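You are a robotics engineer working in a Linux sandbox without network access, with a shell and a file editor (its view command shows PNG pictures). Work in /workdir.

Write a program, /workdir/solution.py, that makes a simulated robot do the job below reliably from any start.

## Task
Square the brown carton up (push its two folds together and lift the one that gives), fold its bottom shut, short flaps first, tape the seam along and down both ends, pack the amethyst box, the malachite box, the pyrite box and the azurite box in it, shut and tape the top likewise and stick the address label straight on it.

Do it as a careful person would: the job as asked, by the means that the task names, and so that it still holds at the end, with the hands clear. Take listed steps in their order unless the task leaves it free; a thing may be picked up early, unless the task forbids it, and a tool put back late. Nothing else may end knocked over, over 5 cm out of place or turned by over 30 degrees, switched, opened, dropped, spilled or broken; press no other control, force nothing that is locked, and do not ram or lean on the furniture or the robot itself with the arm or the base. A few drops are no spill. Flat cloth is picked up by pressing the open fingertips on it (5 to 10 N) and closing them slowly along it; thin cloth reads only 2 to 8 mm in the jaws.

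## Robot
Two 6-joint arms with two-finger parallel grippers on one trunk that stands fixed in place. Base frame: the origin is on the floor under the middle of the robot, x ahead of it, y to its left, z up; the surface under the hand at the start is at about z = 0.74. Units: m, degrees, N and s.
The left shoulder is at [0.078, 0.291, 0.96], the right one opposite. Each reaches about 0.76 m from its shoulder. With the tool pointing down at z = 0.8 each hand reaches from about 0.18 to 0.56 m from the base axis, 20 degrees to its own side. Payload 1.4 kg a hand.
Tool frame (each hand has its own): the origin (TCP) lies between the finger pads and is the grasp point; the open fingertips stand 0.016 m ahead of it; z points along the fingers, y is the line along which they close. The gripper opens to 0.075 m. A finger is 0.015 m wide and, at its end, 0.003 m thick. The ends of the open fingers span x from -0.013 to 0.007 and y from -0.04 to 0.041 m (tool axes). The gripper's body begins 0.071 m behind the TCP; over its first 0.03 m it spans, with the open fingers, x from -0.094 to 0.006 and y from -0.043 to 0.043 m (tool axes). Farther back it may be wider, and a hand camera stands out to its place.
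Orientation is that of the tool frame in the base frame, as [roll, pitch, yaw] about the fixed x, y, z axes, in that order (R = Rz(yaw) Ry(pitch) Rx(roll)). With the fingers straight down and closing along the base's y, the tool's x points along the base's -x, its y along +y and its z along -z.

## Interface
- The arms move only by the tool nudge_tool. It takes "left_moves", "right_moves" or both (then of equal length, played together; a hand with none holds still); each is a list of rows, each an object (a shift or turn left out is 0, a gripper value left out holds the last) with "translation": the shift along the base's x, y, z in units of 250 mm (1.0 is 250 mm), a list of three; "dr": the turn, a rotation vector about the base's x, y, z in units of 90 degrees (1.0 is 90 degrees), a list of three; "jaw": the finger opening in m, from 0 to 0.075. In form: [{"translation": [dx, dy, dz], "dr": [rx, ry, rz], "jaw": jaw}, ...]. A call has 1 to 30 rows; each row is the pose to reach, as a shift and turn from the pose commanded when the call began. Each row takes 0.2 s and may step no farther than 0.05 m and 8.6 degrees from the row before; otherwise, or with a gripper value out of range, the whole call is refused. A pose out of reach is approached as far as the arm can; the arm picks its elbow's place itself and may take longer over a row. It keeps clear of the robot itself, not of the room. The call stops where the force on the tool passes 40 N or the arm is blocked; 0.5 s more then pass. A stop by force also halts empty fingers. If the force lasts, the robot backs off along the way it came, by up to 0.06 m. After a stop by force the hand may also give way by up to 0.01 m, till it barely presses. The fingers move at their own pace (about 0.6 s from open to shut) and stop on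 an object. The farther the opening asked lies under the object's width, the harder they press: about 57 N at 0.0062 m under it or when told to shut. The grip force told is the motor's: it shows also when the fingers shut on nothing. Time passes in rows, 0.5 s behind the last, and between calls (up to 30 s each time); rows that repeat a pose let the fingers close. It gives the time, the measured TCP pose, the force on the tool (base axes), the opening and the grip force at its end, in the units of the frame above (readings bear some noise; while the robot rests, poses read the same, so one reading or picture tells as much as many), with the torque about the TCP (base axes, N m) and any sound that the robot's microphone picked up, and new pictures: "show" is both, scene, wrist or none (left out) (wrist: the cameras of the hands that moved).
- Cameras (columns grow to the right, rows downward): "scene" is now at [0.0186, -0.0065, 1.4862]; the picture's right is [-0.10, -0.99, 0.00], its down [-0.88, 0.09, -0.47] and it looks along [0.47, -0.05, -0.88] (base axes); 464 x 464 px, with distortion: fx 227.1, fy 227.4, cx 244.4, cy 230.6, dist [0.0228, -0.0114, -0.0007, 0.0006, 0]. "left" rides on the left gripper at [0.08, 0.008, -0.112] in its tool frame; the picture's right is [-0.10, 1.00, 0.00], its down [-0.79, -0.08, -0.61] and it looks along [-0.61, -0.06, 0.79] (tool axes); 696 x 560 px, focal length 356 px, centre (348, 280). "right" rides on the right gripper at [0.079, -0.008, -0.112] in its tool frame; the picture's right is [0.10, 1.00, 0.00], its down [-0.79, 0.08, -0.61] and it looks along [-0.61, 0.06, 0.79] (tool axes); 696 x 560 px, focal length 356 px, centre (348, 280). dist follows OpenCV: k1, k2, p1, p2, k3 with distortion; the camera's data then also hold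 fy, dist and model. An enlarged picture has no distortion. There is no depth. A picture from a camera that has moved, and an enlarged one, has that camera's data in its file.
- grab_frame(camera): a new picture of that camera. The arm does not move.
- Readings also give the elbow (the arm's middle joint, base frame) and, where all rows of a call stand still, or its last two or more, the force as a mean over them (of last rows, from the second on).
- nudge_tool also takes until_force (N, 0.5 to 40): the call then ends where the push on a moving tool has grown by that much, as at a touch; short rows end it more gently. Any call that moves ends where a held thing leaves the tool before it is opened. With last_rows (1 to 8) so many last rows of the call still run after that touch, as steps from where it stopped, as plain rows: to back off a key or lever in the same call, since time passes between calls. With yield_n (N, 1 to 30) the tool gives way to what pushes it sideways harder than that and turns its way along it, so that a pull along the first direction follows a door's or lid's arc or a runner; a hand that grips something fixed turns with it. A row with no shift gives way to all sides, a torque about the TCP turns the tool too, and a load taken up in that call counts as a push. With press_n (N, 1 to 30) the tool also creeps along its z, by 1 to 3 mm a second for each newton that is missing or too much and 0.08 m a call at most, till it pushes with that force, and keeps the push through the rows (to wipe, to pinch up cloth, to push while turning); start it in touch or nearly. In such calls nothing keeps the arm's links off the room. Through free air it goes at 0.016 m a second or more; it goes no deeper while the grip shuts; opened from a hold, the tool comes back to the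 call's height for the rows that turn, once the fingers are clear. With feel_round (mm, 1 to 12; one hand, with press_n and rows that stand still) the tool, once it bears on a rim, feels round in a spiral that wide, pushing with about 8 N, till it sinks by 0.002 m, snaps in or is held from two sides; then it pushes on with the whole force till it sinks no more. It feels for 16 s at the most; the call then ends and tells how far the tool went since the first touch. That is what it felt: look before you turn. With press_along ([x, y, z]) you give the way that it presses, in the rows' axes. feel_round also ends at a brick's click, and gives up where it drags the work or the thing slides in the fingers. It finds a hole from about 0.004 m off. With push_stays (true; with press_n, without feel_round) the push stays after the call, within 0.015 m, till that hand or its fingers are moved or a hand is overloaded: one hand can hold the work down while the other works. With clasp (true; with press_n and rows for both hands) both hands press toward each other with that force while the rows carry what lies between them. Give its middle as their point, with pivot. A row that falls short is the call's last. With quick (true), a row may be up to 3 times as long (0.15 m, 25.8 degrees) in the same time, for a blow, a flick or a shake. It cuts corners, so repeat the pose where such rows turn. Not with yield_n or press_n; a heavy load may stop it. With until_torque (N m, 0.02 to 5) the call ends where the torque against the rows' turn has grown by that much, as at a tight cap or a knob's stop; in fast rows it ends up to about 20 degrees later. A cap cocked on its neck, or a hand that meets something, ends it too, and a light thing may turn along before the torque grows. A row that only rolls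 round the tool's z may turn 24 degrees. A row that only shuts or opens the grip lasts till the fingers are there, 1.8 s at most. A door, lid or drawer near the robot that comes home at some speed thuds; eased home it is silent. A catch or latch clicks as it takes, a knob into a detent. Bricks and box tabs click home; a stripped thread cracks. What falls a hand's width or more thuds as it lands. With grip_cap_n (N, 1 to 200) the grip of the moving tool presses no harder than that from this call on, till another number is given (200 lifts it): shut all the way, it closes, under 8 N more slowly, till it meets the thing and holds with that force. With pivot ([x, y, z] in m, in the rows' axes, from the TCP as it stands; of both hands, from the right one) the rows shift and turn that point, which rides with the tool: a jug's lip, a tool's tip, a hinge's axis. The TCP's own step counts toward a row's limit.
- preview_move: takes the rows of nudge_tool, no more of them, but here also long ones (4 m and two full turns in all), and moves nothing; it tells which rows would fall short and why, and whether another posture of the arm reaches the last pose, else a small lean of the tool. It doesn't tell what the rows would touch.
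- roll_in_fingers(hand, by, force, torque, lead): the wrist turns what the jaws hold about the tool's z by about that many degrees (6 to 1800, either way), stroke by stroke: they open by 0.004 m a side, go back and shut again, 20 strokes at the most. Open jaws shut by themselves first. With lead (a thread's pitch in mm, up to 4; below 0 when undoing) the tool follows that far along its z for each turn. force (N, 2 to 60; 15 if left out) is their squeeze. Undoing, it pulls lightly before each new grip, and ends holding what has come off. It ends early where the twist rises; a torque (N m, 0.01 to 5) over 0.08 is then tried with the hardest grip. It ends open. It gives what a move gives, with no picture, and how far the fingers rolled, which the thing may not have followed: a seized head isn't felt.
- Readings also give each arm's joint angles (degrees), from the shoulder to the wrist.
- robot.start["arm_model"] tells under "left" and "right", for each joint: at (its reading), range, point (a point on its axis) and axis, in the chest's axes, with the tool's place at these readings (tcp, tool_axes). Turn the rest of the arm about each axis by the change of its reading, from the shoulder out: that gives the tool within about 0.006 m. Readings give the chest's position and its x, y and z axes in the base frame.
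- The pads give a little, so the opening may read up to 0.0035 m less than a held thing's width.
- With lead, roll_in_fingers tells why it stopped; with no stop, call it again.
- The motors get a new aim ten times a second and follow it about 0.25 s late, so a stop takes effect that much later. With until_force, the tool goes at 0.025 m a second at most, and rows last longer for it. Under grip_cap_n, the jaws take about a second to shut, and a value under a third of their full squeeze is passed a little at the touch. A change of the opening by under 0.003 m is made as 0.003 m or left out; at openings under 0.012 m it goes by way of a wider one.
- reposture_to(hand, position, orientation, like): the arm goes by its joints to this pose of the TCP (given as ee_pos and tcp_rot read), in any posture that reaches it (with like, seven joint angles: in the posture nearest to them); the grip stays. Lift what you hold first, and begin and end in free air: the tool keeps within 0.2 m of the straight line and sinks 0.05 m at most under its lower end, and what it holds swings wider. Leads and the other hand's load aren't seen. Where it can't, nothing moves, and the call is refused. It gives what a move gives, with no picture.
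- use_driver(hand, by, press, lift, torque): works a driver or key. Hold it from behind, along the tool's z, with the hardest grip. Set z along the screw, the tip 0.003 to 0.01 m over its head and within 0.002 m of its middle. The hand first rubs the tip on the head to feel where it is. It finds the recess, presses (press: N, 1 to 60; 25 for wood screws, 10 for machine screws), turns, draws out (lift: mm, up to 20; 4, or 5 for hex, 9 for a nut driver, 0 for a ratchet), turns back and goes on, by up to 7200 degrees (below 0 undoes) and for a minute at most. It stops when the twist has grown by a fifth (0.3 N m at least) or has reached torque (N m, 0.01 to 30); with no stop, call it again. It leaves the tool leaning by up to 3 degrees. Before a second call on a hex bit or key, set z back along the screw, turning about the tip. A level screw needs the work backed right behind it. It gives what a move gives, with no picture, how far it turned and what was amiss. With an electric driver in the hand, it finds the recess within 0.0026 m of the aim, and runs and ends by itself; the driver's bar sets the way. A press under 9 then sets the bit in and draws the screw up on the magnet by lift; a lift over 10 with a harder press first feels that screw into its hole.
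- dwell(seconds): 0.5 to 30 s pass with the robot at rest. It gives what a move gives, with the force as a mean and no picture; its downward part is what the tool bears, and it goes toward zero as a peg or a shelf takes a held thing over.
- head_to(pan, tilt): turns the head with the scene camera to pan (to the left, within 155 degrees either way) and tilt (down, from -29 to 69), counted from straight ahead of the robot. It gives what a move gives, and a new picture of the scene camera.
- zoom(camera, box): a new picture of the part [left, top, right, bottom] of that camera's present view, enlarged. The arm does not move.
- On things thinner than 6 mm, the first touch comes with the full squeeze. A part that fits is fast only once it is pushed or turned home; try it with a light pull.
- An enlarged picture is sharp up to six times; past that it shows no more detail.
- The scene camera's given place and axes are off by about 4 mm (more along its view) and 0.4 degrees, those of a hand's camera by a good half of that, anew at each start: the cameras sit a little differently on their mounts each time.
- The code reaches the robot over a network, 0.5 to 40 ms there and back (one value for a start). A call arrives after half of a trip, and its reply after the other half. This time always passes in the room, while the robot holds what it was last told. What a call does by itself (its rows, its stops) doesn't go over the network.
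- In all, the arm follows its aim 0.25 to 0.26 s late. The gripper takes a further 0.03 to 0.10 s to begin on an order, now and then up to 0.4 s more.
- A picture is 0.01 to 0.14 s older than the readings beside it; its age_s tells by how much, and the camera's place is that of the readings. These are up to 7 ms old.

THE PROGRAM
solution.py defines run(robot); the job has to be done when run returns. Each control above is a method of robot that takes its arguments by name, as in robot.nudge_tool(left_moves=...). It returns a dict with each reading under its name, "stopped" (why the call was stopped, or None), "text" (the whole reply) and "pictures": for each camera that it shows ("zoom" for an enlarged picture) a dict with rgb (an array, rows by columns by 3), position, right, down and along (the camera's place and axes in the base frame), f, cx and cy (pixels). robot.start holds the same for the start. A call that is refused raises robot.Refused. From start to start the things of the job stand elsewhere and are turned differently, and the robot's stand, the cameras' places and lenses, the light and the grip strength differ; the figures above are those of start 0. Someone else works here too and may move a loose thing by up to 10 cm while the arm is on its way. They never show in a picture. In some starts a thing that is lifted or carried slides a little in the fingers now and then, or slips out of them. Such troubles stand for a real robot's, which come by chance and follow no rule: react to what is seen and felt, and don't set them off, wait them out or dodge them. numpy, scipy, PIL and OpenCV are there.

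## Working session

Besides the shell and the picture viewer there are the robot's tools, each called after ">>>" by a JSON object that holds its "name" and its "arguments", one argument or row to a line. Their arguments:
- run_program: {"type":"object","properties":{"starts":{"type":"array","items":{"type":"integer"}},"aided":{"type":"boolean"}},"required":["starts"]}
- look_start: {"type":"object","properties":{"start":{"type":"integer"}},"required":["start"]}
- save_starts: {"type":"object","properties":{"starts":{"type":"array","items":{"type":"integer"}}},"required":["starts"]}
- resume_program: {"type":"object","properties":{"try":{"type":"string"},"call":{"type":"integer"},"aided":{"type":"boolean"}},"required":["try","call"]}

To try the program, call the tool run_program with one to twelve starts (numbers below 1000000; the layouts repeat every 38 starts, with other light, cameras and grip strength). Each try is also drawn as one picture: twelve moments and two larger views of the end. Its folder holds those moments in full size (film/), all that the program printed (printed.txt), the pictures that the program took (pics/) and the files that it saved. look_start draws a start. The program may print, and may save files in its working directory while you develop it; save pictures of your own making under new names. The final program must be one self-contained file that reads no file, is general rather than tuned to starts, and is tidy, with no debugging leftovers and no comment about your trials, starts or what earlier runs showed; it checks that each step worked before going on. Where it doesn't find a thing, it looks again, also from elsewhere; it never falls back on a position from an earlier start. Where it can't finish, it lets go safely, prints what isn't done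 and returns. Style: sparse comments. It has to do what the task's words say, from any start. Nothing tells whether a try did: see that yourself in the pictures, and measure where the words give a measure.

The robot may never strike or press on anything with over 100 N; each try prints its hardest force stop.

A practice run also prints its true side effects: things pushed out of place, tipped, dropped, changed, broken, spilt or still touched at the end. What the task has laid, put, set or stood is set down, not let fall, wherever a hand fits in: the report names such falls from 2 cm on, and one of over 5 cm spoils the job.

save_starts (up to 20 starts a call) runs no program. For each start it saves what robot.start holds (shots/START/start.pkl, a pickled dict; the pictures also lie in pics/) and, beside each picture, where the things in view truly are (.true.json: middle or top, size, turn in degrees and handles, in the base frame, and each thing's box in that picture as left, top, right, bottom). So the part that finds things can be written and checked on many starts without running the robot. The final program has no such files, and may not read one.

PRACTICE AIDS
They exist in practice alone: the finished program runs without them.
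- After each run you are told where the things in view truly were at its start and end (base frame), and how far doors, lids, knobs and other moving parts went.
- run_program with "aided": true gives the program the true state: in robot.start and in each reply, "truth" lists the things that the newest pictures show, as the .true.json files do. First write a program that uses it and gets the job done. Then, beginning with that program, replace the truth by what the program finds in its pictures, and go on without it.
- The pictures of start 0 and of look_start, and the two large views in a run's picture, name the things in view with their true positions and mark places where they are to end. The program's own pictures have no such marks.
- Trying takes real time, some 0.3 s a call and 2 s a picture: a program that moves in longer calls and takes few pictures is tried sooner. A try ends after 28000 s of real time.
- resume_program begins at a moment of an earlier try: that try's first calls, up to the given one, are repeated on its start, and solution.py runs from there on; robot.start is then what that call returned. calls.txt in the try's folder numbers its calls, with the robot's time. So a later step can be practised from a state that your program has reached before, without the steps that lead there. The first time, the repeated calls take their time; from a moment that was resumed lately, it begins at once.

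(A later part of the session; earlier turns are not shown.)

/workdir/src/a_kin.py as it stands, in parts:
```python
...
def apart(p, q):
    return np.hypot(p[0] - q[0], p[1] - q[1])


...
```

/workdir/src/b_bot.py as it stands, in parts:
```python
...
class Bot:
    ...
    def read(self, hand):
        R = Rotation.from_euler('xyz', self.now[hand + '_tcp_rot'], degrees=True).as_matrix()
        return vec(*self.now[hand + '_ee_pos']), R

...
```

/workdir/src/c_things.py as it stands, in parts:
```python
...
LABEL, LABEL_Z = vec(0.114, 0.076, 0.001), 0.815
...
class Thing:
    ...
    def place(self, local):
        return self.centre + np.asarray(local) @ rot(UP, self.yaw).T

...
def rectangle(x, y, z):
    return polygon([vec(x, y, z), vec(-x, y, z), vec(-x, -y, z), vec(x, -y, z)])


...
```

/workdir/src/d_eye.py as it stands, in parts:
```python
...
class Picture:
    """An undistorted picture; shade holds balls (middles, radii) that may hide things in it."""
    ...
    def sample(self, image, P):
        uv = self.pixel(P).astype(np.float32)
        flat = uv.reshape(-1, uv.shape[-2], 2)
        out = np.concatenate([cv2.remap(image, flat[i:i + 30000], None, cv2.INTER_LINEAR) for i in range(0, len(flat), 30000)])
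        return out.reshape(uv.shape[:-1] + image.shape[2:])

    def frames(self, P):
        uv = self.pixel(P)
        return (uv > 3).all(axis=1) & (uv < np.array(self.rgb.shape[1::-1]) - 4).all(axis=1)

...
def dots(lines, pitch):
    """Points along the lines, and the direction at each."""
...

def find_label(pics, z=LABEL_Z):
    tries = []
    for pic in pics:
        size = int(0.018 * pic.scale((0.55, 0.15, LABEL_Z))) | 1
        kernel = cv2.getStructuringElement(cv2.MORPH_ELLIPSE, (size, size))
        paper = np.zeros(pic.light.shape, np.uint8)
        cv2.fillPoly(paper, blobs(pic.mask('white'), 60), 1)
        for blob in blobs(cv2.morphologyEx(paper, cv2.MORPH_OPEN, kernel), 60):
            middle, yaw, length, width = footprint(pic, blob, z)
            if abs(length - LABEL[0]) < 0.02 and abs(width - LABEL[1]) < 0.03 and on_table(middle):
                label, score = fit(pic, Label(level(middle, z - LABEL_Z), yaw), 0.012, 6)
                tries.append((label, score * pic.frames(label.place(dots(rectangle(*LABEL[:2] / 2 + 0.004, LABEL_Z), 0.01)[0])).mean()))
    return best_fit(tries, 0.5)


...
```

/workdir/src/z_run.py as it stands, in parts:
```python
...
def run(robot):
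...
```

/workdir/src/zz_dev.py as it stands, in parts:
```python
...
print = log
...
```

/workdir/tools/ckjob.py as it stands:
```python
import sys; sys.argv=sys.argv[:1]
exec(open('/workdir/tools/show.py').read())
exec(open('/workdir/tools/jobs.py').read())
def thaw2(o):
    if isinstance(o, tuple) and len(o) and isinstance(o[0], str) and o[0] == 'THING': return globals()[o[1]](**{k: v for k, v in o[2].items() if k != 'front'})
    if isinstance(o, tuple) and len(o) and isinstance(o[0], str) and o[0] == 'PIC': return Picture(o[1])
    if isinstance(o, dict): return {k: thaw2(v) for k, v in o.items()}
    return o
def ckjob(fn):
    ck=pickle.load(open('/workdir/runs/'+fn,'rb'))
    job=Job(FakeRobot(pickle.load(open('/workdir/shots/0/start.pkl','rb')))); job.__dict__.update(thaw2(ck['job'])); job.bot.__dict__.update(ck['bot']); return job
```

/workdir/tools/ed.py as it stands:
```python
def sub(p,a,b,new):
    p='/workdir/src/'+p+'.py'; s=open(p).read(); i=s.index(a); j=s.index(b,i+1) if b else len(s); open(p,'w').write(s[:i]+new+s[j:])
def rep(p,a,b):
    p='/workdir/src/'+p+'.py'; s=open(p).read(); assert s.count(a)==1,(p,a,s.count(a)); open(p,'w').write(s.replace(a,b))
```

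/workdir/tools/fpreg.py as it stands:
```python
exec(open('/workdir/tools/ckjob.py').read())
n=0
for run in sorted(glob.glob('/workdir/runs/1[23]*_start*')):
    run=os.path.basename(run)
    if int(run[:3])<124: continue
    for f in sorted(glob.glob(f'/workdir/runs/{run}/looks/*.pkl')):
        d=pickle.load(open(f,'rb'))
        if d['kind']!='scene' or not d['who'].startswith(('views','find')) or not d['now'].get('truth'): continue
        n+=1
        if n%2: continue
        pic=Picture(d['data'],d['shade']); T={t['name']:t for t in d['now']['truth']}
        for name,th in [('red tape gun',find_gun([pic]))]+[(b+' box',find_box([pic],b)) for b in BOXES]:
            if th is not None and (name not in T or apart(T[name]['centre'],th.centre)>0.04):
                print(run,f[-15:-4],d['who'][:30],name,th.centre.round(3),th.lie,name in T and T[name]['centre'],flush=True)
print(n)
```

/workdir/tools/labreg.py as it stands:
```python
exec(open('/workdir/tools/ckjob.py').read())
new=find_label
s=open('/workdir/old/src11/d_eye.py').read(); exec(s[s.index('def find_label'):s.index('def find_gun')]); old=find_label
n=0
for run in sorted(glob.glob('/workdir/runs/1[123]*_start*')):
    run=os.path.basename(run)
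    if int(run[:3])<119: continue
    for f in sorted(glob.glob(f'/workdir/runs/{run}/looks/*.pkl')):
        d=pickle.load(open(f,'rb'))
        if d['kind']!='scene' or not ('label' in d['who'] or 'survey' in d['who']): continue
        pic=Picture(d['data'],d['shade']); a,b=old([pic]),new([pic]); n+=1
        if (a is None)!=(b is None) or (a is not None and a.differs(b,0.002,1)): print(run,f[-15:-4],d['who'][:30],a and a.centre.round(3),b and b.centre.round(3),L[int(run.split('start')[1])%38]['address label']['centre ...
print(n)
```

View /tmp/m.png

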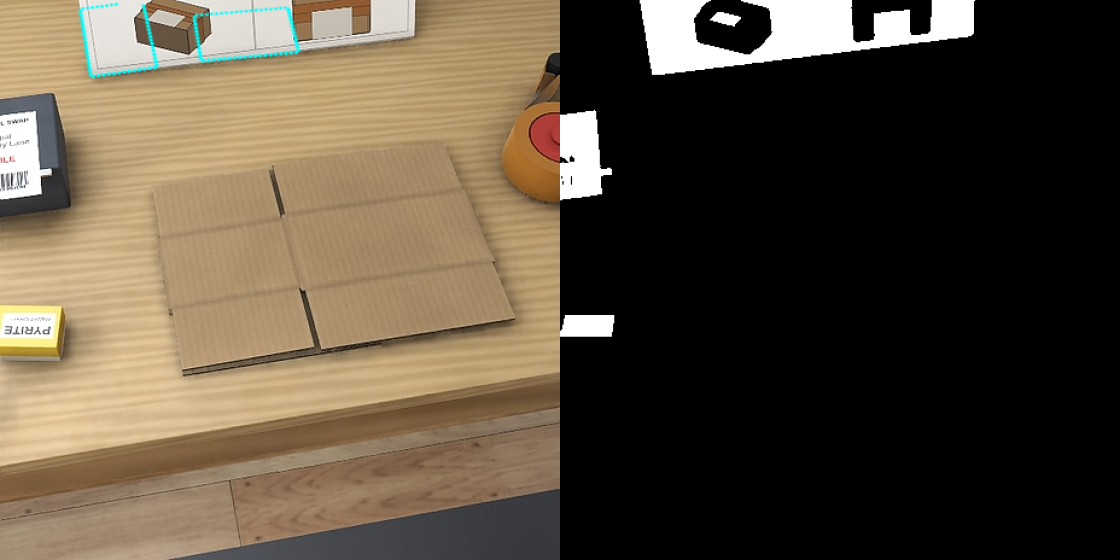

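```bash
cd /workdir && python3 - <<'EOF'
exec(open('tools/ed.py').read())
rep('d_eye','''                tries.append((label, score * pic.frames(label.place(dots(rectangle(*LABEL[:2] / 2 + 0.004, LABEL_Z), 0.01)[0])).mean()))
''','''                beside = label.place(dots(rectangle(*LABEL[:2] / 2 + 0.005, LABEL_Z), 0.01)[0])
                tries.append((label, score * np.mean(pic.frames(beside) & (pic.sample(paper, beside) == 0))))
''')
rep('d_eye','''def find_label(pics, z=LABEL_Z):
''','''def find_label(pics, z=LABEL_Z):
    """White paper of the label's size that is seen to end on all sides."""
''')
s=open('tools/labreg.py').read()
s=s[:s.index("        pic=Picture")]+'''        pic=Picture(d['data'],d['shade']); z=0.841 if d['who'].startswith('see_carton<stick_label') else LABEL_Z
        a,b=old([pic],z),new([pic],z); n+=1; t={t['name']:t for t in d['now'].get('truth') or []}.get('address label')
        ok=lambda l: l is not None and (apart(l.centre,L[int(run.split('start')[1])%38]['address label']['centre'])<0.04 or (t is not None and apart(l.centre,t['centre'])<0.04))
        if (ok(a) and not ok(b)) or (b is not None and not ok(b)) or (d['who'].startswith(('find<take','see_carton<stick_label')) and not ok(b)) or (f[-7:-4]=='000' and not ok(b)): print(run,f[-15:-4],d['who'][:30],a and a.centre.round(3),b and b.centre.round(3),t and t['centre'])
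print(n)
'''
open('tools/labreg.py','w').write(s.replace('<119','<108').replace('1[123]*','1*'))
EOF
time python3 tools/labreg.py;  grep -v "tape gun.*flat False" /tmp/fp.txt
```

```text
108_start32 00005.5_001 views<search<look_round<survey [0.61  0.116 0.   ] None [0.61, 0.12, 0.815]
108_start32 00005.5_004 views<search<look_round<survey [0.611 0.116 0.   ] None [0.61, 0.12, 0.815]
109_start44 00005.2_006 find<look_round<survey [0.462 0.061 0.   ] None [0.469, 0.095, 0.815]
109_start55 00006.9_006 find<look_round<survey [0.435 0.224 0.   ] None [0.437, 0.221, 0.815]
109_start56 00005.3_001 views<search<look_round<survey [0.562 0.119 0.   ] None [0.56, 0.12, 0.815]
109_start56 00005.3_004 views<search<look_round<survey [0.562 0.12  0.   ] None [0.56, 0.12, 0.815]
109_start56 01237.7_136 see_carton<lay_label<stick_lab [ 0.396 -0.131  0.   ] None [0.377, -0.118, 0.879]
109_start64 00005.8_006 find<look_round<survey [0.609 0.14  0.   ] None [0.606, 0.158, 0.815]
111_start102 00006.0_006 find<look_round<survey [0.611 0.138 0.   ] None [0.606, 0.159, 0.815]
111_start126 00005.5_001 views<search<look_round<survey [0.556 0.109 0.   ] None [0.554, 0.106, 0.815]
111_start126 00005.5_004 views<search<look_round<survey [0.556 0.109 0.   ] None [0.554, 0.106, 0.815]
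119_start164 00005.4_001 views<search<look_round<survey [0.558 0.11  0.   ] None [0.554, 0.106, 0.815]
119_start164 00005.4_004 views<search<look_round<survey [0.558 0.11  0.   ] None [0.554, 0.106, 0.815]
119_start182 00005.5_001 views<search<look_round<survey [0.415 0.115 0.   ] None [0.414, 0.124, 0.815]
119_start182 00005.5_004 views<search<look_round<survey [0.415 0.115 0.   ] None [0.414, 0.124, 0.815]
119_start184 00005.4_007 survey [0.616 0.124 0.   ] None [0.61, 0.12, 0.815]
120_start182 00005.5_001 views<search<look_round<survey [0.415 0.115 0.   ] None [0.414, 0.124, 0.815]
120_start182 00005.5_004 views<search<look_round<survey [0.415 0.115 0.   ] None [0.414, 0.124, 0.815]
120_start200 00005.5_007 survey [0.644 0.198 0.   ] None [0.648, 0.203, 0.815]
120_start206 01228.7_130 see_carton<slide<straighten<ta [0.536 0.126 0.   ] None [0.522, 0.142, 0.815]
124_start286 00005.8_001 views<search<look_round<survey [0.439 0.099 0.   ] None [0.442, 0.123, 0.815]
124_start286 00005.8_004 views<search<look_round<survey [0.439 0.099 0.   ] None [0.442, 0.123, 0.815]
124_start286 00005.8_006 find<look_round<survey [0.439 0.099 0.   ] None [0.442, 0.123, 0.815]
124_start287 00005.5_007 survey [0.643 0.105 0.   ] None [0.632, 0.103, 0.815]
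127_start322 00005.7_001 views<search<look_round<survey [0.556 0.122 0.   ] None [0.56, 0.12, 0.815]
127_start322 00005.7_004 views<search<look_round<survey [0.556 0.122 0.   ] None [0.56, 0.12, 0.815]
127_start328 00005.6_006 find<look_round<survey [0.517 0.055 0.   ] None [0.516, 0.072, 0.815]
1093
127_start326 01199.6_135 views<search<look_round<recove red tape gun [ 0.586 -0.333  0.   ] roller up False
real	0m59.863s
user	0m52.235s
sys	0m4.519s
```

```bash
cd /workdir && cat tools/build.py && python3 tools/build.py && cp solution.py old/final_c.py && mkdir -p old/src12 && cp src/*.py old/src12/ && grep -n "print(" solution.py; grep -nE "truth|open\(|pickle|mm\(|tgun" solution.py; python3 -m pyflakes solution.py 2>&1 | head; python3 -c "import ast;ast.parse(open('/workdir/solution.py').read())"; head -30 solution.py; pkill -f fpreg.py
```

```text
#!/usr/bin/env python3
# build.py            final program;   build.py dev [python lines...]   with the dev hooks
import sys,glob,re
dev=len(sys.argv)>1
parts=[f for f in sorted(glob.glob('/workdir/src/*.py')) if dev or 'zz_' not in f]
s=''.join(open(f).read() for f in parts)+''.join(a+'\n' for a in sys.argv[2:])
if not dev: s=re.sub(r"\n *print\('   .*","",s)
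compile(s,'solution.py','exec')
open('/workdir/solution.py','w').write(s)
print('built',len(s.splitlines()),'lines')
built 2630 lines
697:def footprint(pic, outline, z):
814:            middle, yaw, length, width = footprint(pic, slot, TABLE + 0.011)
849:            middle, yaw, length, width = footprint(pic, blob, TABLE + BOX[2] - 0.004)
870:            middle, yaw, length, width = footprint(pic, blob, z)
884:            hub, _, length, width = footprint(pic, blob, 0.795)
892:            middle, yaw, length, width = footprint(pic, blob, 0.768)
2553:        print(trouble)
2616:            print(f'{what}: {trouble}')
2628:            print('Not done: ' + '; '.join(what for what, _ in STEPS[done:]))
2630:    print('All done.')
552:    def is_open(self):
1351:def push_open(job):
1388:        push_open(job)
python3.13: No module named pyflakes
"""Erects a carton, tapes its bottom, packs four boxes, tapes its top and labels it."""
import functools
import itertools
import re
from dataclasses import dataclass, replace

import cv2
import numpy as np
from scipy.ndimage import gaussian_filter1d
from scipy.optimize import minimize
from scipy.spatial.transform import Rotation

TABLE = 0.74
UP = np.array([0.0, 0.0, 1.0])
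EX = np.array([1.0, 0.0, 0.0])
EY = np.array([0.0, 1.0, 0.0])


# ---------------------------------------------------------------- geometry

def vec(*a):
    return np.array(a, float)


def unit(v):
    v = np.asarray(v, float)
    return v / np.linalg.norm(v)


def cos(deg):
```

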